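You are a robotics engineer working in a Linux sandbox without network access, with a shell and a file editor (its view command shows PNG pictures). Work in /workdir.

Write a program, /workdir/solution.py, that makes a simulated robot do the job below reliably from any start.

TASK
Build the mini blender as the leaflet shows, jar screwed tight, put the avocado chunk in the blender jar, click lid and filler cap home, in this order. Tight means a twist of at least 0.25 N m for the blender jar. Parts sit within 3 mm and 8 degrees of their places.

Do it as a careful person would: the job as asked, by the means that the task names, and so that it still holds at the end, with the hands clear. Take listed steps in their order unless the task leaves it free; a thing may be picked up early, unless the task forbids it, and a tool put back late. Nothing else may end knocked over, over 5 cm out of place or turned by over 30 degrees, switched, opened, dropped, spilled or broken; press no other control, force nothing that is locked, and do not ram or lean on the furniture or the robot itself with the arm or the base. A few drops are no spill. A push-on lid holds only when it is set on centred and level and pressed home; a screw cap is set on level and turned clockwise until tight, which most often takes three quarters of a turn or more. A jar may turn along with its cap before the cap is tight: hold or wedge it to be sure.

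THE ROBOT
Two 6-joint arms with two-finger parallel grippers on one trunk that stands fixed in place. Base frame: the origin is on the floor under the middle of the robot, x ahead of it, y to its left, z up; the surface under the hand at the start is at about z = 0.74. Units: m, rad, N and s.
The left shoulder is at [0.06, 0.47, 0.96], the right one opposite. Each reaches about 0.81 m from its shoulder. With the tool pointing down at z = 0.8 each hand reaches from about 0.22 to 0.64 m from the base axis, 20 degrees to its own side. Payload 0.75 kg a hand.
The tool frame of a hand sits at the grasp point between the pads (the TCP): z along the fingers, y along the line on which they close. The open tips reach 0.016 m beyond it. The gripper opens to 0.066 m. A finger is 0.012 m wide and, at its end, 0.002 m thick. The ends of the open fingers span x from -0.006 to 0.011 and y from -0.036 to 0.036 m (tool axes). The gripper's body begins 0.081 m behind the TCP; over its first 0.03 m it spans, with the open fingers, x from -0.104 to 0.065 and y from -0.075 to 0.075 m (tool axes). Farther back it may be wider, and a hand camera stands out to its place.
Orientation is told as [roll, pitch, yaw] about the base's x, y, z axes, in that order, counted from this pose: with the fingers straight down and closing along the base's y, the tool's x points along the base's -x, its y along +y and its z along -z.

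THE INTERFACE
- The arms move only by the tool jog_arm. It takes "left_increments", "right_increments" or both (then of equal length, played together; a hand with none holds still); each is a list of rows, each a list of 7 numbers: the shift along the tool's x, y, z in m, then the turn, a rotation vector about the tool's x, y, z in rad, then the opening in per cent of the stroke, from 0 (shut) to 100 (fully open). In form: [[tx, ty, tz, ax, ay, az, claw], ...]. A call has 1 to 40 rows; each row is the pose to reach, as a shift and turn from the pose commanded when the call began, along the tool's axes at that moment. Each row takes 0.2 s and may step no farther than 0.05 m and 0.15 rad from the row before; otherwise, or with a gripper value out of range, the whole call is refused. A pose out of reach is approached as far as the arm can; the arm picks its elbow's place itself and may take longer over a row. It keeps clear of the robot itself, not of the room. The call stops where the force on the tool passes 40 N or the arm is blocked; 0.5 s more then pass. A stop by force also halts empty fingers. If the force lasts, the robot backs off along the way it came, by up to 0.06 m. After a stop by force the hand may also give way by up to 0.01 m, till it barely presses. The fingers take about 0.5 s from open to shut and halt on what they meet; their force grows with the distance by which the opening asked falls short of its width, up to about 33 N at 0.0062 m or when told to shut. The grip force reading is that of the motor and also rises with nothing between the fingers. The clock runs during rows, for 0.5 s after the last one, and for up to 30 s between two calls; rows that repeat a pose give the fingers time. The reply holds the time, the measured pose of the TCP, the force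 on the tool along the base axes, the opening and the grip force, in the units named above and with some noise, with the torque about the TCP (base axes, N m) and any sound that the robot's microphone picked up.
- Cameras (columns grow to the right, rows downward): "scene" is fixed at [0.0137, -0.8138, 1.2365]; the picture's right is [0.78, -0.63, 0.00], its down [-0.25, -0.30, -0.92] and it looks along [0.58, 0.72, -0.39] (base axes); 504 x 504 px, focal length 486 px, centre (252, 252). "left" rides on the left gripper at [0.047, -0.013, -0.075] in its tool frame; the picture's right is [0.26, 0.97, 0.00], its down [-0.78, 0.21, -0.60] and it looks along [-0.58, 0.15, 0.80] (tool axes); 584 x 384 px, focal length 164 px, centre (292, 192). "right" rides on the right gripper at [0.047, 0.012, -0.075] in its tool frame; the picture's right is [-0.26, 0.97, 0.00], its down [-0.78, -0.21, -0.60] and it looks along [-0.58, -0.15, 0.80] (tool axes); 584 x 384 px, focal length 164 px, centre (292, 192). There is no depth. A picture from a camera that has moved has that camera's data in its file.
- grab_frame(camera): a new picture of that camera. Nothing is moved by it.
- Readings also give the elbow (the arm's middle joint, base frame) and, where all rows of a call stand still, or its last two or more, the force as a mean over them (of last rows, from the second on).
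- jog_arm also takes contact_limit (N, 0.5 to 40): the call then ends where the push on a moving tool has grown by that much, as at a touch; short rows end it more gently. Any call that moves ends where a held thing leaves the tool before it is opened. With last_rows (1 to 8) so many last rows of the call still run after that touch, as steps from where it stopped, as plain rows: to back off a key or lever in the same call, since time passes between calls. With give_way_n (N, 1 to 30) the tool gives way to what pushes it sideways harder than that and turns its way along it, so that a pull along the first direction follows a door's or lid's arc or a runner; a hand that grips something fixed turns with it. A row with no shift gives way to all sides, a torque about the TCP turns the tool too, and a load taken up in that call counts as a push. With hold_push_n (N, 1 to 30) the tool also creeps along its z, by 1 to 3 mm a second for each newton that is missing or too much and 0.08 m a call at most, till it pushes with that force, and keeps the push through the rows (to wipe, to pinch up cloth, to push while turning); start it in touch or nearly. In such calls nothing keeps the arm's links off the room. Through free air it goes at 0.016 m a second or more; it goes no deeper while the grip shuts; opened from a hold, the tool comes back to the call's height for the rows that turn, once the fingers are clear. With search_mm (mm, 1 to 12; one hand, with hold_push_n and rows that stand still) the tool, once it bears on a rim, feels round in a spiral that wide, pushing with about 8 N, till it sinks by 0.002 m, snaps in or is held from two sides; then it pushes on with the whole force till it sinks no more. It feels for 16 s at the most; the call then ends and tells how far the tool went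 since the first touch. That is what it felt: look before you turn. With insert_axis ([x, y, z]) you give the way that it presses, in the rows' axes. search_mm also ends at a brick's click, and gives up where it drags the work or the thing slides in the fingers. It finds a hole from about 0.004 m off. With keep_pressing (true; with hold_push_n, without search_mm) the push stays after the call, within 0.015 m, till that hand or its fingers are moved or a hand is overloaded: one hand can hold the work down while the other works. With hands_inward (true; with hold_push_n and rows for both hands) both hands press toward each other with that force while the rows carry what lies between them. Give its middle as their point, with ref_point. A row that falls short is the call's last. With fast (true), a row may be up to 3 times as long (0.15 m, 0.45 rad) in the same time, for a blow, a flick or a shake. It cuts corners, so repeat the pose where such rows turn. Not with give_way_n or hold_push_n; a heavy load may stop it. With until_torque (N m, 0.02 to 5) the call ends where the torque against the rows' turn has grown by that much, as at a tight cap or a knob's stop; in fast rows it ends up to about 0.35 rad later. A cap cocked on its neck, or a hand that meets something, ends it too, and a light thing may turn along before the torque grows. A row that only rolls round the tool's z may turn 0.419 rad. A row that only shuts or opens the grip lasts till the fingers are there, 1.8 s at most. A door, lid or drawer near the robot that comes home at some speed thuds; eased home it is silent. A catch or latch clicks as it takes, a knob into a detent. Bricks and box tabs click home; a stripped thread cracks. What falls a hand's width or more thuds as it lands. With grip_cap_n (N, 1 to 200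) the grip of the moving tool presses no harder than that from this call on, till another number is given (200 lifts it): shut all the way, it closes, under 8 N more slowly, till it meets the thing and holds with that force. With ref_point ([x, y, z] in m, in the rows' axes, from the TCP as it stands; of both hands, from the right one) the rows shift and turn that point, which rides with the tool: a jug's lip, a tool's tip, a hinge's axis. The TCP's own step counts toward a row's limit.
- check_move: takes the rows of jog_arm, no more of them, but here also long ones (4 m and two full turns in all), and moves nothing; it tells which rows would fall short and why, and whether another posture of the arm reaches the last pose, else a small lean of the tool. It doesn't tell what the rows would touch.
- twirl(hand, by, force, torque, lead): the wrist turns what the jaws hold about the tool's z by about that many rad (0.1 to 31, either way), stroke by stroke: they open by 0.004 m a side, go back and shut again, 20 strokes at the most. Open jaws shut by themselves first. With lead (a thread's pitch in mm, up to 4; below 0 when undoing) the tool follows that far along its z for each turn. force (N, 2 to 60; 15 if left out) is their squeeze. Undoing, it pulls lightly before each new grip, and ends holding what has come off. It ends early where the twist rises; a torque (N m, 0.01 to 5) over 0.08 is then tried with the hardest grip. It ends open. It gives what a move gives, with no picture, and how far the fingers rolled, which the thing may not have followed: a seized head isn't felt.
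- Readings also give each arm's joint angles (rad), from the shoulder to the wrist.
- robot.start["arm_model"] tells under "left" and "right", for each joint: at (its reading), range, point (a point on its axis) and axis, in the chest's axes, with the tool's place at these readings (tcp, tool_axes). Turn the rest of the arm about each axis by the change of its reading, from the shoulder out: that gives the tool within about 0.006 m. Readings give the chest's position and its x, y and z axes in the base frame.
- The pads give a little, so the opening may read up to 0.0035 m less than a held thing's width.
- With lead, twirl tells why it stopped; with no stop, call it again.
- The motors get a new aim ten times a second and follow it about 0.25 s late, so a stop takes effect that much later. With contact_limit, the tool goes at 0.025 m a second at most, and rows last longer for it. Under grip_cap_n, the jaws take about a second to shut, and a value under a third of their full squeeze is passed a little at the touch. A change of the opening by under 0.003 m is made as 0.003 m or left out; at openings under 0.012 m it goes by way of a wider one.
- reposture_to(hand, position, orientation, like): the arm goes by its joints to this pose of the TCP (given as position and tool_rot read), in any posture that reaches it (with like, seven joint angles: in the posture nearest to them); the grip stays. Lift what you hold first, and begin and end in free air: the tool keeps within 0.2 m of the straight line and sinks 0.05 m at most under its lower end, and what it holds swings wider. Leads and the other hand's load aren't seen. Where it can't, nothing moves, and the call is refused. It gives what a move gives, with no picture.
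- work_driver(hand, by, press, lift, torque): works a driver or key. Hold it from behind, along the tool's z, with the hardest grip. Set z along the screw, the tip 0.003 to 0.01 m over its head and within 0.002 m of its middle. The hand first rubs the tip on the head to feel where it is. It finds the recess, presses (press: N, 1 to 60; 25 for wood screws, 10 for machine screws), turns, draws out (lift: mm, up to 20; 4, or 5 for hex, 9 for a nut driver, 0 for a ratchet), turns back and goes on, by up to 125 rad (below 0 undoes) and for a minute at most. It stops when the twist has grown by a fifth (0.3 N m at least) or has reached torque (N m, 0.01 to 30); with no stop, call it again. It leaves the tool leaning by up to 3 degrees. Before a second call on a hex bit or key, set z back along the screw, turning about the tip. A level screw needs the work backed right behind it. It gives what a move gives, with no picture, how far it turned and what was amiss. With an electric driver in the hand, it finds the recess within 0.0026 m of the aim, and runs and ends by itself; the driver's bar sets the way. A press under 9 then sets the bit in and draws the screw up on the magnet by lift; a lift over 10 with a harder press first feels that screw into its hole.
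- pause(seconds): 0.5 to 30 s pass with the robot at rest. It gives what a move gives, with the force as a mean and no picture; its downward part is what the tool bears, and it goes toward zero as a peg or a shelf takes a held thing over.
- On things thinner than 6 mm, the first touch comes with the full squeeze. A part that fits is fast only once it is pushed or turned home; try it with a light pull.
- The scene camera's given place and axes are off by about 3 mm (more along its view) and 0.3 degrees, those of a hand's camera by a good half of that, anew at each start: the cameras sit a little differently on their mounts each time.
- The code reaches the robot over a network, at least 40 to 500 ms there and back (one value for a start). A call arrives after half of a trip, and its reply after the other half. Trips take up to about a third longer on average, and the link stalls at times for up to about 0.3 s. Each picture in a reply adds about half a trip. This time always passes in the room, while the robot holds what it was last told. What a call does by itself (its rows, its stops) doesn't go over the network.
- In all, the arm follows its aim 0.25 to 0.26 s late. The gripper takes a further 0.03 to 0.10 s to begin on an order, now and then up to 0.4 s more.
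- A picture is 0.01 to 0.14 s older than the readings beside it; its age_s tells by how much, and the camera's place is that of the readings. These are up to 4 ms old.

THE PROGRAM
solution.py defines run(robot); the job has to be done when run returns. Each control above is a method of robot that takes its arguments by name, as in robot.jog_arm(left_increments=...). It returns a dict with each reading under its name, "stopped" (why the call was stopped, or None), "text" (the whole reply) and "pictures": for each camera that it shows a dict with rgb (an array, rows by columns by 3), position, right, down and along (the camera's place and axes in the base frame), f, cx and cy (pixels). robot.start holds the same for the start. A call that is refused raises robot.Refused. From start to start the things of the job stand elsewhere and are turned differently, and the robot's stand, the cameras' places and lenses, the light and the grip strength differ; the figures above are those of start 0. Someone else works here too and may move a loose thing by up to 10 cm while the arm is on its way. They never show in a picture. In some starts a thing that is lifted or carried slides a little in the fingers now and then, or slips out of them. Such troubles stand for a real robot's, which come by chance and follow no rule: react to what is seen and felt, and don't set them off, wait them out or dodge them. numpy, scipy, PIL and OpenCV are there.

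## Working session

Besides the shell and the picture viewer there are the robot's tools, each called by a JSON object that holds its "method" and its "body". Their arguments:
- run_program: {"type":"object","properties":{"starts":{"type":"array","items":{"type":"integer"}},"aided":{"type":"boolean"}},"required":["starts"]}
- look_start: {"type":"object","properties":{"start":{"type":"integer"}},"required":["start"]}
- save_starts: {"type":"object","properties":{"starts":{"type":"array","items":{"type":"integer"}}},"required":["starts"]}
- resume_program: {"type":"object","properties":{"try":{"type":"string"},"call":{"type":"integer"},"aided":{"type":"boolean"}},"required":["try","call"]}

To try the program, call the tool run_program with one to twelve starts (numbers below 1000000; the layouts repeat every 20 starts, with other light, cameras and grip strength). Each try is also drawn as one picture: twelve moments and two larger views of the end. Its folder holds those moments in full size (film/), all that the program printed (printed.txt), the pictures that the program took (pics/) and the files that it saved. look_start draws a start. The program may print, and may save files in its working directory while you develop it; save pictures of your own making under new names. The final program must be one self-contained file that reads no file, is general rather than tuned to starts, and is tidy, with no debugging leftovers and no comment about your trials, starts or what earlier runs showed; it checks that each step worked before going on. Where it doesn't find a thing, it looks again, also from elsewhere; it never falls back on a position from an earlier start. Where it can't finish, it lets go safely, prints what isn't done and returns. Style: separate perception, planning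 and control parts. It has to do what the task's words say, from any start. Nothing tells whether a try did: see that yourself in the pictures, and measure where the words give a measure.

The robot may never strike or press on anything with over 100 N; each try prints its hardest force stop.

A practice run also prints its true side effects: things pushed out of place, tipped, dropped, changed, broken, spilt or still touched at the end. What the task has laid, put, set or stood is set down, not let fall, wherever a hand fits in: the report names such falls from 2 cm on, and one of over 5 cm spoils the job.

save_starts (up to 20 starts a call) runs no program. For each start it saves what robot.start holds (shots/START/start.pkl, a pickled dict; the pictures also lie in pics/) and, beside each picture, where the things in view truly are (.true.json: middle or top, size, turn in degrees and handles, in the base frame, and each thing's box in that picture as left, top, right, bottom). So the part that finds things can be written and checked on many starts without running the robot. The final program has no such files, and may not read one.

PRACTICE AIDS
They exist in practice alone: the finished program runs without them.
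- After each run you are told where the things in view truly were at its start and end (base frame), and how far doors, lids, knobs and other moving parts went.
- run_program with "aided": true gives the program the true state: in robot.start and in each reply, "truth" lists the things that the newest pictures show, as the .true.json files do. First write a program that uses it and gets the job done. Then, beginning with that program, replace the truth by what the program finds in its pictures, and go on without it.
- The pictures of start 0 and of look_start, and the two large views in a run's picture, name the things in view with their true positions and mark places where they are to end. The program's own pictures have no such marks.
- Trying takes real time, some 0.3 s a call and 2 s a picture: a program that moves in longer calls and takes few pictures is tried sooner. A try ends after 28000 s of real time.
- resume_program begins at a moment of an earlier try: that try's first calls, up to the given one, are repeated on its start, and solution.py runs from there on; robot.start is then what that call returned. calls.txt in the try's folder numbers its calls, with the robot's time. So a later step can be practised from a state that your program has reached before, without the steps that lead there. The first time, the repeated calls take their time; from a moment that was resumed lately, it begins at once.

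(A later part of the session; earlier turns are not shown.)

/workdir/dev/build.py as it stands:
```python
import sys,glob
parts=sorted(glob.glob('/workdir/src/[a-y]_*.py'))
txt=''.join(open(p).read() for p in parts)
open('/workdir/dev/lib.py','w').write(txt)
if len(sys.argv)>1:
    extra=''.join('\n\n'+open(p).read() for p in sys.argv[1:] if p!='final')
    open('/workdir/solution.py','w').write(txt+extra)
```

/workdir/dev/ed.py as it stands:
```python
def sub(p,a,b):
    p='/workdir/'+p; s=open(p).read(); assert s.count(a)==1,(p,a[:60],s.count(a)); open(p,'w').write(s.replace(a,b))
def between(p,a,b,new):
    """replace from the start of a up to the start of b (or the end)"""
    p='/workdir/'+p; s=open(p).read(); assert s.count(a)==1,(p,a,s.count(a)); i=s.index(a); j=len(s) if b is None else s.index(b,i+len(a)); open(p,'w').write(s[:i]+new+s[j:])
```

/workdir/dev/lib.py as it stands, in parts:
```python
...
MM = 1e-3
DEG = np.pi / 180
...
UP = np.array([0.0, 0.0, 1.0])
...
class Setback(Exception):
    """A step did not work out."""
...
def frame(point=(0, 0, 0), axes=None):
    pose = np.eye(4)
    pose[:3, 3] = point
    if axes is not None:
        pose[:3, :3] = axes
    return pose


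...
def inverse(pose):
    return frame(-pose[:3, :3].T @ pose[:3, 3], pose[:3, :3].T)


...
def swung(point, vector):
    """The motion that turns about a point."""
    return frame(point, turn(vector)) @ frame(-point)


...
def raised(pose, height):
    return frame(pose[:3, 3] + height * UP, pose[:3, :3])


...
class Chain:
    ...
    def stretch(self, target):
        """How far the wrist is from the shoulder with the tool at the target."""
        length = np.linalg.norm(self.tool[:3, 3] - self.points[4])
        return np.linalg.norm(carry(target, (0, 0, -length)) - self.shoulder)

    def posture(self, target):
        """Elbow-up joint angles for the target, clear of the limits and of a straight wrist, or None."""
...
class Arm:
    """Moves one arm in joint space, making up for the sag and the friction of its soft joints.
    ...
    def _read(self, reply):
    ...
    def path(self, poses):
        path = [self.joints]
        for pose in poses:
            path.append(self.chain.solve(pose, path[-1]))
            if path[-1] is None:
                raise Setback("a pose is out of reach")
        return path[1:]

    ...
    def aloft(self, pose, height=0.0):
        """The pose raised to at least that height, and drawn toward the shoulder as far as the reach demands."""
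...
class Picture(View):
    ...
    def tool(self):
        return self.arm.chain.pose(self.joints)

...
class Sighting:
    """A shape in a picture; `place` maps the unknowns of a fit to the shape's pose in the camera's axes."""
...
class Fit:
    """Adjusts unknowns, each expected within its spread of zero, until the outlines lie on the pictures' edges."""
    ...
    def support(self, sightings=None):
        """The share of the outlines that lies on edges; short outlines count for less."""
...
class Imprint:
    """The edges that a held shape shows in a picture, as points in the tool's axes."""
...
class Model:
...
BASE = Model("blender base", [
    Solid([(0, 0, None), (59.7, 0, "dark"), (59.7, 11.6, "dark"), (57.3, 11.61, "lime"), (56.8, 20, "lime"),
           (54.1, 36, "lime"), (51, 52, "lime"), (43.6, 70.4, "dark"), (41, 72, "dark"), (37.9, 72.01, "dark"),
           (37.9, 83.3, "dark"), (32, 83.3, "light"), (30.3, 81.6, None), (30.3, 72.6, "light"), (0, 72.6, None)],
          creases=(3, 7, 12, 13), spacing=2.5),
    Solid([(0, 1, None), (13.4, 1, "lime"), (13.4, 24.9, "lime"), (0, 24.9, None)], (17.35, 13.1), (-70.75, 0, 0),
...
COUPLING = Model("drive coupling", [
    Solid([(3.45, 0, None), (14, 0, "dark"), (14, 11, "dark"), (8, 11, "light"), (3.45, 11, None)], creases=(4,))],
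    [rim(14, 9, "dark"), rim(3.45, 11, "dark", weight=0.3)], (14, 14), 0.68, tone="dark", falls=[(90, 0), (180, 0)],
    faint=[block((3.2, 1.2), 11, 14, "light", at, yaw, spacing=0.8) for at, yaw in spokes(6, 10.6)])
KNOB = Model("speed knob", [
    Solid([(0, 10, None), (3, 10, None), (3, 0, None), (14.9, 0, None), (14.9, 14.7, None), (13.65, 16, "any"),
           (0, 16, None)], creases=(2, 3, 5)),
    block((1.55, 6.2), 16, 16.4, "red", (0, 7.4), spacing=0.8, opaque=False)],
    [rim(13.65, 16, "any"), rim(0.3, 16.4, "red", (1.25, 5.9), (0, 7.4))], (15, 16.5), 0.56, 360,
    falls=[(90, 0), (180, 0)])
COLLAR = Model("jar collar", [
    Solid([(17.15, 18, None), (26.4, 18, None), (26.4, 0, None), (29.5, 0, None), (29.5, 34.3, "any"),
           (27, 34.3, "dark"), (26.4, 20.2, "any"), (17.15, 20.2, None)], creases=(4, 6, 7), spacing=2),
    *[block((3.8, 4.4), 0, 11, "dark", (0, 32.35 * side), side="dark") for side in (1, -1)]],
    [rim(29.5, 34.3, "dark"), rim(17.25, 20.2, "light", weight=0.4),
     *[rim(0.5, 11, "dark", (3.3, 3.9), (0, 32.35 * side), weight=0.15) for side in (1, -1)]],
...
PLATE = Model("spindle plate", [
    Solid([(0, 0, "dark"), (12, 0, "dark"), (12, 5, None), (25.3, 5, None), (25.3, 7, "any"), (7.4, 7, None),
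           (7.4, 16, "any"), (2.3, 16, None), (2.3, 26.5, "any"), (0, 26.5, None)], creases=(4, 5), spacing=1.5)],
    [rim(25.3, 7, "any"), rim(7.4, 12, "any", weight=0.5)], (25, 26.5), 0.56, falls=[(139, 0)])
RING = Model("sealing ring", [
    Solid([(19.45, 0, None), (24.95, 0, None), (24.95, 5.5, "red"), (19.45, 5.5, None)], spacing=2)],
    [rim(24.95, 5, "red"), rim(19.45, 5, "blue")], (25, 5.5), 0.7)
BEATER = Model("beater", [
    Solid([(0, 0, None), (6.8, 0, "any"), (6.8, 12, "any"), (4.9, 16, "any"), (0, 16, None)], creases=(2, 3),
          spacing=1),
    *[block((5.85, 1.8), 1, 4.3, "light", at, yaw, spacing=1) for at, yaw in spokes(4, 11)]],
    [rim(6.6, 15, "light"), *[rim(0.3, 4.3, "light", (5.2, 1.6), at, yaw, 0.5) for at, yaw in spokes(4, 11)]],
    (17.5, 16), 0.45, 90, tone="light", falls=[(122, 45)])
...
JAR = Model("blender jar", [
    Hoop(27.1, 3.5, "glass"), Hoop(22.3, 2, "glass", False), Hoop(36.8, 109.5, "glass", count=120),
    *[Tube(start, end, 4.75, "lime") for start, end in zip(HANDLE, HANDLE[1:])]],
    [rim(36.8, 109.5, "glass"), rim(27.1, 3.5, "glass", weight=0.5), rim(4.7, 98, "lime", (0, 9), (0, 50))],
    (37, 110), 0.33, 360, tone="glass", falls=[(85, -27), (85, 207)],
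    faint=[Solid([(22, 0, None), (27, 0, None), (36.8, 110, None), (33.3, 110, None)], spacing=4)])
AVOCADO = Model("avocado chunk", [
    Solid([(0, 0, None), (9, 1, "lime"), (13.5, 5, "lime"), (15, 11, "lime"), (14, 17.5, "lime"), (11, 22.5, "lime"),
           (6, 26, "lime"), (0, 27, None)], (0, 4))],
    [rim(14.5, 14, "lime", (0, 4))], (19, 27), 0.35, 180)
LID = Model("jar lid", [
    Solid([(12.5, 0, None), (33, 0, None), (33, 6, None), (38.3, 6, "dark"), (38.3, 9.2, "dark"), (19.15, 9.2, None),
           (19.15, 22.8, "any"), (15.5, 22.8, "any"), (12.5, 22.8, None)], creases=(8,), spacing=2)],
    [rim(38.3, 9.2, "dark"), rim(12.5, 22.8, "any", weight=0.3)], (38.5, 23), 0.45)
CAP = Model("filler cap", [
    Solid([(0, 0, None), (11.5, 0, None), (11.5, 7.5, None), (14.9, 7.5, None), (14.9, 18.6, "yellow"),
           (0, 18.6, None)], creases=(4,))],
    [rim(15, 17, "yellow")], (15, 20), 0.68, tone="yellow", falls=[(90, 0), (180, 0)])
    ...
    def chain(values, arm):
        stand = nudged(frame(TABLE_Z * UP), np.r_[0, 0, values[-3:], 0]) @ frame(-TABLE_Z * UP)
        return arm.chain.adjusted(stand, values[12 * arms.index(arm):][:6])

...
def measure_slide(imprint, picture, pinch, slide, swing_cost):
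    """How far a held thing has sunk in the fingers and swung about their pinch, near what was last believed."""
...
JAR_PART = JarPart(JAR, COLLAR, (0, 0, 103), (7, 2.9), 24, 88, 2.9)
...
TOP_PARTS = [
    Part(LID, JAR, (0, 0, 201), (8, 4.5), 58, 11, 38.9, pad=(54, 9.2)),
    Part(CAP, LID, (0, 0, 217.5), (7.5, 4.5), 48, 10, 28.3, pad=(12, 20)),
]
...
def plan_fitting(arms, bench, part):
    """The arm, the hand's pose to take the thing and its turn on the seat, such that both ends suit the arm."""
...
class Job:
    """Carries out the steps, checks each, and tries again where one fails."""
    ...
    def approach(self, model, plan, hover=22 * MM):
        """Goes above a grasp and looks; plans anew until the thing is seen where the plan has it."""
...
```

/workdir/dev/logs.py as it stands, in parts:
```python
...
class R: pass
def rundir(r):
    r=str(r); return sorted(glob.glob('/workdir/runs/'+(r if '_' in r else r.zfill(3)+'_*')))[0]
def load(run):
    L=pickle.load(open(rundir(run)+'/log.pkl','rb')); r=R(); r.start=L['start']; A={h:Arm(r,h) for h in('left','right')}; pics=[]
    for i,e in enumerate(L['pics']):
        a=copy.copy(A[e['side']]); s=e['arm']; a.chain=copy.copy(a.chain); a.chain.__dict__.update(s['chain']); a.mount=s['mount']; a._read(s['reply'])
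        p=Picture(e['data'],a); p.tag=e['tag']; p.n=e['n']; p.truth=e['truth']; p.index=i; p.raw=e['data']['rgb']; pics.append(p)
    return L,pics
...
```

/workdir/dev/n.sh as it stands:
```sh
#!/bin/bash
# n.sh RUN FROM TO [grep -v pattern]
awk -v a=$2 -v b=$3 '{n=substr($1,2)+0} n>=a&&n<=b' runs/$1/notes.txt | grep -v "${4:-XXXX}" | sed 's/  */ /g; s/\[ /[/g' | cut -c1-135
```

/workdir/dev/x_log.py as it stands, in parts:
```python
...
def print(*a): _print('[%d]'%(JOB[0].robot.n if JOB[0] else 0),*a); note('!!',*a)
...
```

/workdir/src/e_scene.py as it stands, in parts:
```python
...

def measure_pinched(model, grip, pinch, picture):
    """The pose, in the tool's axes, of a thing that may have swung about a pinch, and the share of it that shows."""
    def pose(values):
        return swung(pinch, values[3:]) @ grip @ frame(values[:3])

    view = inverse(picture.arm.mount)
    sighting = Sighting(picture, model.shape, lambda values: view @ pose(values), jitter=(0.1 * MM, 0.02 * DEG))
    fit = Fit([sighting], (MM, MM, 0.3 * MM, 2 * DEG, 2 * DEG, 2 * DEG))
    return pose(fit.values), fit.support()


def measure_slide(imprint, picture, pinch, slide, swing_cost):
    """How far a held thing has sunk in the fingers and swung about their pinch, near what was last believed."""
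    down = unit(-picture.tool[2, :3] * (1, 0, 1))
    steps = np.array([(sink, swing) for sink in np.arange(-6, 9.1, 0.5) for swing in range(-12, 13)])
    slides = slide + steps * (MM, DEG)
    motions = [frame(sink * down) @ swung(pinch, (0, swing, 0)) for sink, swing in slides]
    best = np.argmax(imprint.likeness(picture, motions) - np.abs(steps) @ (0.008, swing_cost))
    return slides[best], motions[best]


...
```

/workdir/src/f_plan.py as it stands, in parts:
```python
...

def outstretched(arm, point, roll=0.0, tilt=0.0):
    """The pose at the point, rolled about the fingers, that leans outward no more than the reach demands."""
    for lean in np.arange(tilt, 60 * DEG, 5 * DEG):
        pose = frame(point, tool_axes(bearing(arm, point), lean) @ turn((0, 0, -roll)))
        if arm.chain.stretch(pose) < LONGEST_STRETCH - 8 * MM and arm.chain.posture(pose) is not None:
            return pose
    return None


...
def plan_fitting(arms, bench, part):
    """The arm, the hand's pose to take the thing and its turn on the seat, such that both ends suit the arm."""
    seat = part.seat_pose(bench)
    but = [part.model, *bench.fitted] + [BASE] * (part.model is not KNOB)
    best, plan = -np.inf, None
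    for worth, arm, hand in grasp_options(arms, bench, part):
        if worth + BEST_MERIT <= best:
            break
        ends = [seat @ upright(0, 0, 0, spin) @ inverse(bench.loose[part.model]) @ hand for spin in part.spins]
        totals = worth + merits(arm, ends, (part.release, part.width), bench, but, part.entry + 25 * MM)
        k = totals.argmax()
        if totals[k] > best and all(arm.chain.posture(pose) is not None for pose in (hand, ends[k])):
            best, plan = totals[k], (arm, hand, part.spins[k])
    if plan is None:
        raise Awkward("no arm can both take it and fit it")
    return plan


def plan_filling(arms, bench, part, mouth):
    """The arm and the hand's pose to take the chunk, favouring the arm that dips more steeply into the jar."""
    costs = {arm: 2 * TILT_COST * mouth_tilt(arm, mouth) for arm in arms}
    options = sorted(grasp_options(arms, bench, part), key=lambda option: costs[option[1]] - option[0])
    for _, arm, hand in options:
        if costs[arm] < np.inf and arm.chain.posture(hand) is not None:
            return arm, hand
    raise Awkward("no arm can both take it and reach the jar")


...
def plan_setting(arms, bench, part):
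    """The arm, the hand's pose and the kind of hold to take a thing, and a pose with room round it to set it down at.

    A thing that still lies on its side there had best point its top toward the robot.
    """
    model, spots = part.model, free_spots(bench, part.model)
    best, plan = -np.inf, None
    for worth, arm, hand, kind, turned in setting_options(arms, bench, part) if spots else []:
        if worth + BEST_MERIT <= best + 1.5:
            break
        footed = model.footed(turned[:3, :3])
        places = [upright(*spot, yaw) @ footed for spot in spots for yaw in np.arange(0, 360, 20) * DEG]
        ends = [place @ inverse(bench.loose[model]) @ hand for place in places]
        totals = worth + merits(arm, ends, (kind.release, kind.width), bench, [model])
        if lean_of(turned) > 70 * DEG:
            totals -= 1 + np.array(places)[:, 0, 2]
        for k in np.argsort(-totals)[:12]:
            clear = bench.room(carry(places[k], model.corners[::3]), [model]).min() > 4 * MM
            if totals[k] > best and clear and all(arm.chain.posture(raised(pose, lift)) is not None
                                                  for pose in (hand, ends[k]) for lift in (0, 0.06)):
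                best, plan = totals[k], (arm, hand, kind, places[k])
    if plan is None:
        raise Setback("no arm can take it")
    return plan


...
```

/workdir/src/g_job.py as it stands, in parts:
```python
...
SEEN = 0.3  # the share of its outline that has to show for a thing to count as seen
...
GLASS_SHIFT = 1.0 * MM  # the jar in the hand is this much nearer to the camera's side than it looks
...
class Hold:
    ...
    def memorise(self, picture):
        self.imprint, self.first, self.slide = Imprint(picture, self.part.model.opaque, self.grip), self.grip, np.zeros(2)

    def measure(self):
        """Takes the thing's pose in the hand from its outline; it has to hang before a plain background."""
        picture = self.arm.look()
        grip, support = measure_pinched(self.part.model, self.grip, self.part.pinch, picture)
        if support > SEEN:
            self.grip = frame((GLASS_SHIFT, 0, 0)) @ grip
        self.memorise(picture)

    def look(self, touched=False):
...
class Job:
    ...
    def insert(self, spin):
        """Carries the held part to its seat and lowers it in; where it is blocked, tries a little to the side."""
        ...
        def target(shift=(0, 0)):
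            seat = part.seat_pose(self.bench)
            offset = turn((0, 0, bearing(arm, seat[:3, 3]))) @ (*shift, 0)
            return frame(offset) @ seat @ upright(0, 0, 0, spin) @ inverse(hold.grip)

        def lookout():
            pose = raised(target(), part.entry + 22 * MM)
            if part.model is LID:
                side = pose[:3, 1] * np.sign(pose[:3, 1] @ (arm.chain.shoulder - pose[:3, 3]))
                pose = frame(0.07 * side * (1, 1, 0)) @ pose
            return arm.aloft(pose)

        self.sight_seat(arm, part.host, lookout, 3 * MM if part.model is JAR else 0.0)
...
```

```bash
cd /workdir && cat dev/logs.py && dev/n.sh 042_start50 520 640 | head -50; echo; dev/n.sh 042_start42 330 470 | head -70
```

```text
import sys; sys.path.insert(0,'/workdir/dev')
from lib import *; from viz import *
import pickle,glob,copy
np.set_printoptions(precision=1,suppress=True,linewidth=220)
class R: pass
def rundir(r):
    r=str(r); return sorted(glob.glob('/workdir/runs/'+(r if '_' in r else r.zfill(3)+'_*')))[0]
def load(run):
    L=pickle.load(open(rundir(run)+'/log.pkl','rb')); r=R(); r.start=L['start']; A={h:Arm(r,h) for h in('left','right')}; pics=[]
    for i,e in enumerate(L['pics']):
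        a=copy.copy(A[e['side']]); s=e['arm']; a.chain=copy.copy(a.chain); a.chain.__dict__.update(s['chain']); a.mount=s['mount']; a._read(s['reply'])
        p=Picture(e['data'],a); p.tag=e['tag']; p.n=e['n']; p.truth=e['truth']; p.index=i; p.raw=e['data']['rgb']; pics.append(p)
    return L,pics
def crop(p,box=(172,92,412,292),size=480,gamma=0.6):
    im=(255*(p.raw/255.)**gamma).astype(np.uint8)[box[1]:box[3],box[0]:box[2]]; k=size/im.shape[1]
    return cv2.resize(im,None,fx=k,fy=k,interpolation=cv2.INTER_CUBIC)
if __name__=='__main__':
    L,pics=load(sys.argv[1])
    if len(sys.argv)==2: print([(p.index,p.n,p.tag) for p in pics if p.tag!='survey'])
    else:
        idx=[int(i) for i in sys.argv[2].split(',')]; box=eval(sys.argv[3]) if len(sys.argv)>3 else (172,112,412,322)
        tile([crop(pics[i],box,500 if len(idx)>4 else 700) for i in idx],cols=3 if len(idx)>4 else 2,labels=['%d %s'%(pics[i].index,pics[i].tag) for i in idx])
[526] stack #63 blender jar 0.52 0.32 [-1.2 1.3 0.1] on [0.5 0.1 98.1] err [0.6 0.7 0. ] 1 tilt 0/0
[539] glide [-0.3 1.2 2.7] F8 w38.9
[543] press 10 z 214.2 F15
[544] press 15 z 214.0 F18
[545] heard: snap
[545] press 20 z 213.6 F25
[546] entered True [-1.6 -0.7 -0.7] err [-0.9 2.3 -1.2] tilt 2/1
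[555] glide [1.1 1.1 2.9] F7 w53.9
[557] press 20 z 213.0 F22
[563] stack #65 jar lid 0.58 0.71 [0.1 0.4 -0.9] on [-0.3 0.4 200.7] err [-0.9 2.6 -1.7] tilt 0/0
[563] ===== Fit the filler cap t=972
[563] plan right tilt 33 roll -20 room 12 [30.]
[563] !! Fit the filler cap: a pose is out of reach.
[565] FIND filler cap
[573] cand #68 filler cap 1.00 0.02 0.02 err [-1.2 2. -0.5] tilt 0/0
[573] sift #68 filler cap L0/1.00 L175/0.46 L178/0.47 L93/0.45 err [-1.1 2. -0.8] tilt 0/0
[579] cand #71 filler cap 0.99 0.07 0.07 err [-1. 2. -0.3] tilt 0/0
[579] sift #71 filler cap L0/0.99 L0/0.99 L0/0.99 L0/0.99 err [-1. 2. -0.5] tilt 0/0
[579] plan right tilt 33 roll -20 room 12 [30.]
[579] !! Fit the filler cap: a pose is out of reach.
[581] FIND filler cap
[588] cand #74 filler cap 1.00 0.06 0.04 err [-1.2 2. -0.5] tilt 0/0
[588] sift #74 filler cap L0/1.00 L93/0.42 L178/0.41 err [-1.2 2. -0.8] tilt 0/0
[594] cand #77 filler cap 0.98 0.15 0.08 err [-1. 1.9 -0.5] tilt 0/0
[594] sift #77 filler cap L0/0.98 L0/0.98 L0/0.98 L0/0.98 err [-1. 1.9 -0.5] tilt 0/0
[594] plan right tilt 33 roll -20 room 12 [30.]
[594] !! Fit the filler cap: a pose is out of reach.
[596] FIND filler cap
[603] cand #80 filler cap 1.00 0.06 0.04 err [-1.2 2. -0.6] tilt 0/0
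[603] sift #80 filler cap L0/1.00 L179/0.44 L93/0.46 L87/0.37 err [-1.2 2. -0.9] tilt 0/0
[609] cand #83 filler cap 1.00 0.07 0.06 err [-1.1 2. -0.3] tilt 0/0
[609] sift #83 filler cap L0/0.99 L0/0.99 L0/1.00 L0/1.00 err [-1.1 2. -0.3] tilt 0/0
[609] plan right tilt 33 roll -20 room 12 [30.]
[609] !! Fit the filler cap: a pose is out of reach.
[611] FIND filler cap
[618] cand #86 filler cap 1.00 0.05 0.04 err [-1.1 2. -0.7] tilt 0/0
[618] sift #86 filler cap L0/1.00 L178/0.49 L93/0.43 L88/0.39 err [-1.1 2. -1. ] tilt 0/0
[624] cand #89 filler cap 1.00 0.09 0.07 err [-1.1 2. -0.4] tilt 0/0
[624] sift #89 filler cap L0/1.00 L0/1.00 L0/1.00 L0/1.00 err [-1.1 2. -0.7] tilt 0/0
[624] plan right tilt 33 roll -20 room 12 [30.]
[624] !! Fit the filler cap: a pose is out of reach.
[626] ===== Clear the hands t=1171
[629] !! Not done: Fit the filler cap.
[629] cpu 142

[332] glide [-0.6 -0.2 0.5] F2 w5.7
[334] press 20 z 121.9 F24
[340] stack #47 beater 0.70 0.57 [0.1 -0. 0.3] on [0.8 -0.7 105.6] err [0.3 0.9 2.4] 1 tilt 1/0
[340] ===== Fit the blender jar t=582
[340] plan right tilt 5 roll 5 room 12 [30.]
[344] stack #48 jar collar 0.65 0.48 [-0. 1. -1.3] on [1.6 -0.3 71.9] err [1.5 0.1 0.9] -4 tilt 0/0
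[344] plan right tilt 5 roll 5 room 12 [30.]
[347] see #49 blender jar 0.87 [0.6 0.5 0.1] err [0.9 1.8 0.6] 1 tilt 1/0
[359] glide [-0.9 -0.4 -0.2] F2 w24.5
[363] pinched #51 0.54 [5.3 -5. 1.1 2.5 2.3 -3.6] err [-1.1 -3.1 8.6] 1 tilt 3/3
[369] stack #52 jar collar 0.63 0.47 [0. 0.1 0.2] on [0.9 -0.6 72. ] err [0.5 -0. 1.2] -3 tilt 0/0
[373] glide [2.4 -0.6 13.8] F12 w2.5
[375] slide #53 [-3. 2.] w2.5 err [2.4 -2.2 8.1] -0 tilt 0/1
[375] entered False [3. -0.4 11.5] err [2.4 -2.2 8.1] -0 tilt 0/1
[383] glide [1.6 0.5 10.5] F7 w2.5
[385] slide #54 [-2.5 4. ] w2.5 err [3.4 -0.4 8.9] -0 tilt 1/1
[385] entered False [2. 0.4 8.3] err [3.4 -0.4 8.9] -0 tilt 1/1
[389] glide [2. -1. 11.] F9 w2.5
[391] slide #55 [-2.5 4. ] w2.5 err [3.1 -0.7 8.5] -0 tilt 0/2
[391] entered False [3.7 0.1 8.9] err [3.1 -0.7 8.5] -0 tilt 0/2
[399] glide [1.2 -0.3 10.1] F8 w2.5
[401] slide #56 [-2. 3.] w2.5 err [2.7 -0.7 8.6] -1 tilt 1/0
[401] entered False [0.3 -2. 8.1] err [2.7 -0.7 8.6] -1 tilt 1/0
[409] glide [3.2 -0.2 10.3] F8 w2.5
[411] slide #57 [-2. 4.] w2.5 err [3.2 -0.6 8.7] -1 tilt 1/1
[411] entered False [2. 0.3 8.2] err [3.2 -0.6 8.7] -1 tilt 1/1
[416] glide [1.3 0. 10.6] F11 w2.5
[418] slide #58 [-2.5 4. ] w2.5 err [2.4 -0.8 8.2] -1 tilt 0/2
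[418] entered False [3.2 -0.9 8.6] err [2.4 -0.8 8.2] -1 tilt 0/2
[423] glide [3.5 -2. 10.6] F12 w2.4
[425] slide #59 [-3. 5.] w2.5 err [2.7 -1.2 8.4] -1 tilt 0/2
[425] entered False [3.5 0.7 8.8] err [2.7 -1.2 8.4] -1 tilt 0/2
[433] glide [1.5 0.9 10.6] F7 w2.4
[435] slide #60 [-3. 5.] w2.5 err [3.9 0.3 8.1] -1 tilt 1/2
[435] entered False [4.7 1.2 8.5] err [3.9 0.3 8.1] -1 tilt 1/2
[440] glide [2.5 0. 21.9] F6 w2.5
[443] slide #61 [-4.5 6. ] w2.6 err [4.7 -0.9 7.3] -2 tilt 1/2
[443] entered False [1.5 -2. 18.7] err [4.7 -0.9 7.3] -2 tilt 1/2
[445] glide [1.4 0.9 21.5] F8 w2.4
[447] slide #62 [-2. 5.] w2.4 err [3.2 0.1 8.9] -1 tilt 0/3
[447] entered False [2. -2. 19.4] err [3.2 0.1 8.9] -1 tilt 0/3
[451] glide [0.9 -0.1 21. ] F6 w2.4
[453] slide #63 [-1.5 6. ] w2.4 err [3.8 0.9 9.4] -2 tilt 1/3
[453] entered False [1.6 -0.2 18.8] err [3.8 0.9 9.4] -2 tilt 1/3
[453] !! Fit the blender jar: it does not go in.
[458] glide [13.1 -1.4 38.6] F30 w2.7
[461] MOVED blender jar [0.466, -0.319, 0.832] -> [0.458, -0.321, 0.83] yaw -94.0 -86.0 tilt 0
[464] FIND blender jar
```

```bash
cd /workdir && python3 dev/build.py dev/x_log.py && cat > dev/f17.py <<'EOF'
from logs import *
import traceback
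L=pickle.load(open(rundir('042_start50')+'/log.pkl','rb'))
MODELS={m.name:m for m in (COUPLING,KNOB,COLLAR,PLATE,RING,BEATER,LID,CAP,BASE,JAR,AVOCADO)}
def restore(L,n):
    c=[c for c in L['cps'] if c['n']==n][0]
    r=R(); r.start=L['start']; j=Job(r)
    for a,s in zip(j.arms,c['arms']):
        a.chain=copy.copy(a.chain); a.chain.__dict__.update(s['chain']); a.mount=s['mount']; a.trim=s['trim']; a.aim=s['aim']; a.claw=s['claw']; a._read(s['reply'])
    b=j.bench; b.trays=c['bench']['trays']; b.loose={MODELS[k]:p for k,p in c['bench']['loose'].items()}; b.fitted={MODELS[k]:p for k,p in c['bench']['fitted'].items()}
    j.busy=next((a for a in j.arms if a.side==c['busy']),None)
    return j
if __name__=='__main__':
    j=restore(L,563); np.set_printoptions(precision=3)
    arm,hand,spin=plan_fitting(j.arms,j.bench,TOP_PARTS[1])
    print(hand, arm.chain.posture(hand), arm.chain.limits, arm.chain.stretch(hand))
    for h in (0,0.02,0.035,0.05,0.08,0.12,0.2):
        p=arm.aloft(raised(hand,h)); print(h,p[:3,3],arm.chain.stretch(p),arm.chain.posture(p))
    def play(a,aims,**k):
        a.joints=aims[-1]; a.aim=aims[-1]; return True
    Arm.play=play
    try: j.approach(CAP,lambda:(arm,hand,spin))
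    except Exception: print(traceback.format_exc())
EOF
python3 dev/f17.py
```

```text
[[-0.732 -0.488  0.475  0.306]
 [-0.409  0.873  0.265 -0.182]
 [-0.544 -0.    -0.839  0.772]
 [ 0.     0.     0.     1.   ]] [ 0.995  0.379  2.375 -2.037  0.303  2.443] [[-3.054  3.054]
 [-1.815  1.222]
 [ 0.035  3.107]
 [-3.054  3.054]
 [-1.833  2.199]
 [-3.054  3.054]] 0.28033426381105014
0 [ 0.306 -0.182  0.772] 0.28033426381105014 [ 0.995  0.379  2.375 -2.037  0.303  2.443]
0.02 [ 0.306 -0.182  0.792] 0.2794543530147813 None
0.035 [ 0.306 -0.182  0.807] 0.279732572975029 None
0.05 [ 0.306 -0.182  0.822] 0.28081290808570364 None
0.08 [ 0.306 -0.182  0.852] 0.28533671911653724 [ 0.994  0.105  2.356 -1.019  0.313  1.386]
0.12 [ 0.306 -0.182  0.892] 0.2960268825310343 [ 0.994 -0.009  2.316 -0.694  0.413  1.041]
0.2 [ 0.306 -0.182  0.972] 0.331152017947572 [ 0.993 -0.174  2.181 -0.414  0.669  0.719]
Traceback (most recent call last):
  File "/workdir/dev/f17.py", line 22, in <module>
    try: j.approach(CAP,lambda:(arm,hand,spin))
         ~~~~~~~~~~^^^^^^^^^^^^^^^^^^^^^^^^^^^^
  File "/workdir/dev/lib.py", line 1964, in approach
    self.go(arm, arm.aloft(raised(hand, max(35 * MM, hover + headroom(model, believed, hand)))))
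    ~~~~~~~^^^^^^^^^^^^^^^^^^^^^^^^^^^^^^^^^^^^^^^^^^^^^^^^^^^^^^^^^^^^^^^^^^^^^^^^^^^^^^^^^^^^^
  File "/workdir/dev/lib.py", line 1853, in go
    poses = arm.arc(target, 8 * MM)
  File "/workdir/dev/lib.py", line 342, in arc
    raise Setback("a pose is out of reach")
lib.Setback: a pose is out of reach
```

```bash
cd /workdir && cat src/c_vision.py | sed -n 1,400p | grep -n "class Imprint" -A48; grep -n "^JAR" -B22 -A6 src/d_models.py | cut -c1-170
```

```text
90-    falls=[(90, 0), (180, 0)])
91-COLLAR = Model("jar collar", [
92-    Solid([(17.15, 18, None), (26.4, 18, None), (26.4, 0, None), (29.5, 0, None), (29.5, 34.3, "any"),
93-           (27, 34.3, "dark"), (26.4, 20.2, "any"), (17.15, 20.2, None)], creases=(4, 6, 7), spacing=2),
94-    *[block((3.8, 4.4), 0, 11, "dark", (0, 32.35 * side), side="dark") for side in (1, -1)]],
95-    [rim(29.5, 34.3, "dark"), rim(17.25, 20.2, "light", weight=0.4),
96-     *[rim(0.5, 11, "dark", (3.3, 3.9), (0, 32.35 * side), weight=0.15) for side in (1, -1)]],
97-    (30, 35), 0.52, 180, tone="dark", falls=[(90, 0), (180, 0)])
98-PLATE = Model("spindle plate", [
99-    Solid([(0, 0, "dark"), (12, 0, "dark"), (12, 5, None), (25.3, 5, None), (25.3, 7, "any"), (7.4, 7, None),
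100-           (7.4, 16, "any"), (2.3, 16, None), (2.3, 26.5, "any"), (0, 26.5, None)], creases=(4, 5), spacing=1.5)],
101-    [rim(25.3, 7, "any"), rim(7.4, 12, "any", weight=0.5)], (25, 26.5), 0.56, falls=[(139, 0)])
102-RING = Model("sealing ring", [
103-    Solid([(19.45, 0, None), (24.95, 0, None), (24.95, 5.5, "red"), (19.45, 5.5, None)], spacing=2)],
104-    [rim(24.95, 5, "red"), rim(19.45, 5, "blue")], (25, 5.5), 0.7)
105-BEATER = Model("beater", [
106-    Solid([(0, 0, None), (6.8, 0, "any"), (6.8, 12, "any"), (4.9, 16, "any"), (0, 16, None)], creases=(2, 3),
107-          spacing=1),
108-    *[block((5.85, 1.8), 1, 4.3, "light", at, yaw, spacing=1) for at, yaw in spokes(4, 11)]],
109-    [rim(6.6, 15, "light"), *[rim(0.3, 4.3, "light", (5.2, 1.6), at, yaw, 0.5) for at, yaw in spokes(4, 11)]],
110-    (17.5, 16), 0.45, 90, tone="light", falls=[(122, 45)])
111-HANDLE = [(0, 33, 45.4), (0, 58.3, 52.6), (0, 60, 95.8), (0, 38, 99)]
112:JAR = Model("blender jar", [
113-    Hoop(27.1, 3.5, "glass"), Hoop(22.3, 2, "glass", False), Hoop(36.8, 109.5, "glass", count=120),
114-    *[Tube(start, end, 4.75, "lime") for start, end in zip(HANDLE, HANDLE[1:])]],
115-    [rim(36.8, 109.5, "glass"), rim(27.1, 3.5, "glass", weight=0.5), rim(4.7, 98, "lime", (0, 9), (0, 50))],
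116-    (37, 110), 0.33, 360, tone="glass", falls=[(85, -27), (85, 207)],
117-    faint=[Solid([(22, 0, None), (27, 0, None), (36.8, 110, None), (33.3, 110, None)], spacing=4)])
118-AVOCADO = Model("avocado chunk", [
```

```bash
cd /workdir && cat > dev/f18.py <<'EOF'
from logs import *
import time
def fitp(model,grip,pinch,picture,zs):
    def pose(values): return swung(pinch, values[3:]) @ grip @ frame(values[:3])
    view = inverse(picture.arm.mount)
    s = Sighting(picture, model.shape, lambda values: view @ pose(values), jitter=(0.1 * MM, 0.02 * DEG))
    fit = Fit([s], (MM, MM, zs, 2 * DEG, 2 * DEG, 2 * DEG))
    return pose(fit.values), fit.support()
for run in sys.argv[1:]:
    L,pics=load(run); g0=None
    for k,(p,e) in enumerate(zip(pics,L['pics'])):
        if p.tag!='jar' or not e['hold'] or e['hold'][0]!='blender jar': g0=None; continue
        if g0 is not None: continue
        g0=e['hold'][1]; p0=pics[k-1]; z0=(p0.tool@g0)[2,3]-p0.truth['blender jar']['centre'][2]
        tz=(p.tool@g0)[2,3]-p.truth['blender jar']['centre'][2]-z0
        t0=time.time(); out=[]
        for sink in (0,2,4,6,8,10,12):
            out.append(max(fitp(JAR,swung(JAR_PART.pinch,(0,sw*DEG,0))@g0@frame((0,0,-sink*MM)),JAR_PART.pinch,p,0.3*MM)[1] for sw in (-5,0,5)))
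        sl,_=measure_slide(Imprint(p0,JAR.opaque,g0),p,JAR_PART.pinch,np.zeros(2),0.004)
        print(run[-2:],'#%d'%p.index,'true %.1f'%(1000*tz),'z0 %.1f'%(1000*z0),' '.join('%.2f'%s for s in out),'slide',sl/(MM,DEG),'%.1fs'%(time.time()-t0))
EOF
python3 dev/f18.py $(ls runs | grep -E '^04[12]')
```

```text
40 #51 true 1.4 z0 -54.4 0.75 0.74 0.61 0.54 0.48 0.42 0.40 slide [ 3. -1.] 1.1s
40 #62 true 1.5 z0 -54.5 0.76 0.72 0.58 0.52 0.46 0.40 0.38 slide [ 2. -2.] 1.0s
41 #51 true 2.1 z0 -54.7 0.78 0.73 0.58 0.49 0.44 0.39 0.38 slide [ 5.5 -2. ] 1.0s
43 #58 true 0.4 z0 -53.9 0.55 0.55 0.43 0.38 0.29 0.25 0.29 slide [0. 0.] 0.9s
46 #58 true -0.1 z0 -56.1 0.46 0.47 0.39 0.38 0.38 0.34 0.34 slide [0. 0.] 1.1s
48 #51 true 1.3 z0 -54.9 0.71 0.69 0.57 0.49 0.45 0.43 0.39 slide [ 3. -1.] 1.0s
56 #51 true 0.3 z0 -53.8 0.58 0.56 0.47 0.42 0.39 0.39 0.38 slide [0. 0.] 1.1s
57 #51 true 1.4 z0 -54.4 0.69 0.69 0.57 0.51 0.45 0.43 0.42 slide [ 3.5 -2. ] 1.1s
59 #59 true -0.1 z0 -53.9 0.76 0.73 0.61 0.53 0.48 0.41 0.39 slide [0. 0.] 1.0s
42 #51 true 9.0 z0 -53.9 0.54 0.55 0.65 0.71 0.77 0.76 0.58 slide [9. 2.] 1.0s
44 #51 true 2.2 z0 -54.6 0.73 0.75 0.61 0.57 0.50 0.45 0.41 slide [ 6. -2.] 1.0s
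45 #51 true 1.0 z0 -54.0 0.55 0.50 0.44 0.42 0.39 0.32 0.34 slide [ 2.5 -1. ] 0.9s
47 #51 true 2.4 z0 -54.7 0.76 0.76 0.66 0.56 0.48 0.44 0.40 slide [ 3. -2.] 1.0s
49 #58 true 1.2 z0 -54.7 0.71 0.73 0.57 0.50 0.44 0.42 0.39 slide [ 3. -1.] 0.9s
50 #51 true 0.7 z0 -55.1 0.55 0.50 0.45 0.39 0.36 0.27 0.26 slide [0. 0.] 1.1s
51 #51 true 0.8 z0 -54.4 0.73 0.70 0.55 0.48 0.45 0.42 0.39 slide [1.5 0. ] 0.9s
68 #51 true 0.6 z0 -54.6 0.76 0.73 0.56 0.49 0.43 0.37 0.36 slide [ 2. -2.] 1.1s
```

```bash
cd /workdir && cp -r src backup/src_$(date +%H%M) && cat > /tmp/e.py <<'EOF'
import sys; sys.path.insert(0,'/workdir/dev')
from ed import *
between('src/e_scene.py','def measure_pinched','def measure_slide','''def measure_pinched(model, grip, pinch, picture):
    """The pose, in the tool's axes, of a thing that may have sunk in a pinch and swung about it.

    Also gives the share of its outline that shows there, and how far it has sunk.
    """
    view = inverse(picture.arm.mount)

    def fitted(sink, swing):
        def pose(values):
            return swung(pinch, values[3:] + (0, swing, 0)) @ grip @ frame(values[:3] - sink * UP)

        sighting = Sighting(picture, model.shape, lambda values: view @ pose(values), jitter=(0.1 * MM, 0.02 * DEG))
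        fit = Fit([sighting], (MM, MM, 0.3 * MM, 2 * DEG, 2 * DEG, 2 * DEG))
        return fit.support() - 0.015 * sink / MM - 0.004 * abs(swing) / DEG, pose(fit.values), fit.support(), sink

    starts = product(np.arange(0, 13, 3) * MM, np.array([0, 5, -5]) * DEG)
    return max((fitted(*start) for start in starts), key=lambda found: found[0])[1:]


''')
sub('src/g_job.py','''        grip, support = measure_pinched(self.part.model, self.grip, self.part.pinch, picture)
        if support > SEEN:
            self.grip = frame((GLASS_SHIFT, 0, 0)) @ grip
        self.memorise(picture)
''','''        grip, support, sink = measure_pinched(self.part.model, self.grip, self.part.pinch, picture)
        if support > SEEN:
            self.grip = frame((GLASS_SHIFT, 0, 0)) @ grip
        self.memorise(picture)
        if support > SEEN and sink:
            raise Setback("it slid in the fingers")
''')
sub('src/g_job.py','''        def lookout():
            pose = raised(target(), part.entry + 22 * MM)
            if part.model is LID:
                side = pose[:3, 1] * np.sign(pose[:3, 1] @ (arm.chain.shoulder - pose[:3, 3]))
                pose = frame(0.07 * side * (1, 1, 0)) @ pose
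            return arm.aloft(pose)
''','''        aside = target()[:3, 1] * (1, 1, 0) * (0.07 if part.model is LID else 0.0)  # the lid would hide the jar
        aside *= np.sign(aside @ (arm.chain.shoulder - target()[:3, 3]))

        def lookout():
            return arm.aloft(frame(aside) @ raised(target(), part.entry + 22 * MM))
''')
sub('src/f_plan.py','''def outstretched(''','''def is_handy(arm, pose):
    """Tells whether the arm's wrist is well bent at a pose and on the way up from it."""
    poses = [pose] + [arm.aloft(raised(pose, lift)) for lift in (0.03, 0.06, 0.1)]
    return all(joints is not None and joints[4] > 0.36 for joints in map(arm.chain.posture, poses))


def outstretched(''')
sub('src/f_plan.py','''all(arm.chain.posture(pose) is not None for pose in (hand, ends[k])):''','''is_handy(arm, hand) and is_handy(arm, ends[k]):''')
sub('src/f_plan.py','''arm.chain.posture(hand) is not None:''','''is_handy(arm, hand):''')
sub('src/f_plan.py','''all(arm.chain.posture(raised(pose, lift)) is not None
                                                  for pose in (hand, ends[k]) for lift in (0, 0.06)):''','''is_handy(arm, hand) and is_handy(arm, ends[k]):''')
EOF
cat dev/ed.py; python3 /tmp/e.py && python3 dev/build.py dev/x_log.py && grep -n "def measure_slide" -B3 src/e_scene.py && python3 dev/f17.py 2>&1 | tail -15
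```

```text
def sub(p,a,b):
    p='/workdir/'+p; s=open(p).read(); assert s.count(a)==1,(p,a[:60],s.count(a)); open(p,'w').write(s.replace(a,b))
def between(p,a,b,new):
    """replace from the start of a up to the start of b (or the end)"""
    p='/workdir/'+p; s=open(p).read(); assert s.count(a)==1,(p,a,s.count(a)); i=s.index(a); j=len(s) if b is None else s.index(b,i+len(a)); open(p,'w').write(s[:i]+new+s[j:])
165-    return max((fitted(*start) for start in starts), key=lambda found: found[0])[1:]
166-
167-
168:def measure_slide(imprint, picture, pinch, slide, swing_cost):
0.08 [ 0.305 -0.18   0.852] 0.3272321184960758 [ 1.127  0.208  2.196 -0.883  0.698  1.798]
0.12 [ 0.305 -0.18   0.892] 0.3365911211857465 [ 1.127  0.108  2.159 -0.769  0.789  1.646]
0.2 [ 0.305 -0.18   0.972] 0.3678573498414488 [ 1.126 -0.04   2.032 -0.62   0.999  1.414]
Traceback (most recent call last):
  File "/workdir/dev/f17.py", line 22, in <module>
    try: j.approach(CAP,lambda:(arm,hand,spin))
         ~~~~~~~~~~^^^^^^^^^^^^^^^^^^^^^^^^^^^^
  File "/workdir/dev/lib.py", line 1980, in approach
    pose, support = measure(model, believed, [arm.look()], reaches=NARROW if has_fallen(believed) else WIDE)
                                              ~~~~~~~~^^
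  File "/workdir/dev/lib.py", line 257, in look
    return Picture(self.robot.grab_frame(camera=self.side)["pictures"][self.side], self)
                   ^^^^^^^^^^^^^^^^^^^^^
AttributeError: 'R' object has no attribute 'grab_frame'
```

```bash
cd /workdir && python3 dev/plan_check.py $(seq 0 19) | cut -c1-200
```

```text
0 [516. -28.]>[370. -13.] r14 T cou:l3/11 kno:l0/10 col:l3/12 pla:l3/11 rin:l3/11 bea:l3/12 jar:r5/12 chu:r0/11 lid:r6/12 cap:r9/9 w [8, 2] 7s
1 [466.  22.]>[368.  -8.] l14 T cou:l0/11 kno:l0/7 col:l0/12 pla:l3/11 rin:l3/11 bea:l3/11 jar:r5/12 chu:r0/11 lid:r9/12 cap:r9/12 w [6, 3] 7s
2 [466. -78.]>[368. -38.] r14 T cou:l6/11 kno:l0/12 col:l9/12 pla:l9/11 rin:l9/11 bea:l9/11 jar:r5/12 chu:r0/11 lid:r0/12 cap:r3/12 w [12, 0] 8s
3 [516. 122.]>[370.  82.] l14 T cou:l0/11 kno:l0/12 col:l0/12 pla:l0/11 rin:l0/11 bea:l0/11 jar:r21/12 chu:l6/11 lid:r27/12 cap:r30/12 w [0, 21] 9s
4 [466. -28.]>[368. -13.] r14 T cou:l3/11 kno:l0/11 col:l3/12 pla:l3/11 rin:l3/11 bea:l3/11 jar:r5/12 chu:r0/11 lid:r6/12 cap:r9/12 w [7, 2] 8s
5 [466.  72.]>[368.  57.] l14 T cou:l0/11 kno:l0/11 col:l0/12 pla:l0/11 rin:l0/11 bea:l0/9 jar:r16/12 chu:r0/11 lid:r21/12 cap:r24/12 w [0, 16] 9s
6 [466. 122.]>[368. 112.] l14 T cou:l0/11 kno:l0/11 col:l0/12 pla:l0/11 rin:l0/11 bea:l0/12 jar:r30/12 chu:l0/11 lid:l24/12 cap:l18/8 w [0, 27] 8s
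7 [466. -78.]>[368. -38.] r14 T cou:l6/11 kno:l3/8 col:l9/12 pla:l9/11 rin:l9/11 bea:l9/11 jar:r5/12 chu:r0/11 lid:r0/12 cap:r3/12 w [12, 0] 8s
8 [466. -78.]>[368. -38.] r14 T cou:l6/11 speed knob FAIL Awkward('no arm can both take it and fit it') col:l9/12 pla:l9/11 rin:l9/11 bea:l9/11 jar:r5/12 chu:r0/11 lid:r0/12 cap:r3/12 w [12, 0] 8s
9 [466.  22.]>[368.  -3.] l14 T cou:l0/11 kno:l0/7 col:l0/12 pla:l0/11 rin:l0/11 bea:l0/8 jar:r5/12 chu:r0/11 lid:r9/12 cap:r12/12 w [5, 4] 6s
10 [466. 122.]>[368.  87.] l14 T cou:l0/11 kno:l15/9 col:l0/12 pla:l0/11 rin:l0/11 bea:l0/11 jar:r24/12 chu:l3/11 lid:r27/12 cap:r30/12 w [0, 22] 9s
11 [516. -28.]>[370. -13.] r14 T cou:l3/11 kno:l0/12 col:l3/12 pla:l3/11 rin:l3/11 bea:l3/11 jar:r5/12 chu:r0/11 lid:r6/12 cap:r9/12 w [8, 2] 7s
12 [466. -78.]>[368. -38.] r14 T cou:l6/11 kno:l18/8 col:l9/12 pla:l9/11 rin:l9/11 bea:l9/12 jar:r5/12 chu:r0/11 lid:r3/12 cap:r3/12 w [12, 0] 9s
13 [516.  72.]>[370.  27.] l14 T cou:l0/11 kno:l3/6 col:l0/12 pla:l0/11 rin:l0/11 bea:l0/12 jar:r5/12 chu:r0/11 lid:r15/12 cap:r18/12 w [0, 10] 7s
14 [516.  72.]>[370.  57.] l14 T cou:l0/11 kno:l0/11 col:l0/12 pla:l0/11 rin:l0/11 bea:l0/10 jar:r16/12 chu:r0/11 lid:r21/12 cap:r24/12 w [0, 16] 9s
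15 [516. -28.]>[370. -13.] r14 T cou:l3/11 kno:l0/9 col:l3/12 pla:l3/11 rin:l3/11 bea:l3/9 jar:r5/12 chu:r0/11 lid:r6/12 cap:r9/12 w [8, 2] 7s
16 [516.  72.]>[370.  52.] l14 T cou:l0/11 kno:l0/11 col:l0/12 pla:l0/11 rin:l0/11 bea:l0/9 jar:r16/12 chu:r0/11 lid:r21/12 cap:r24/12 w [0, 15] 9s
17 [516. -78.]>[370. -38.] r14 T cou:l9/11 kno:l0/12 col:l9/12 pla:l9/11 rin:l9/11 bea:l9/11 jar:r5/12 chu:r0/11 lid:r3/12 cap:r3/12 w [13, 0] 9s
18 [566.  72.]>[420.  62.] l14 T cou:l0/11 kno:l0/9 col:l0/12 pla:l0/11 rin:l0/11 bea:l0/9 jar:r24/12 chu:r0/11 lid:r30/12 cap:r33/12 w [0, 23] 10s
19 [516.  22.]>[370. -13.] l14 T cou:l3/11 kno:l0/8 col:l3/12 pla:l3/11 rin:l3/11 bea:l3/12 jar:r5/12 chu:r0/11 lid:r6/12 cap:r9/11 w [8, 2] 7s
```

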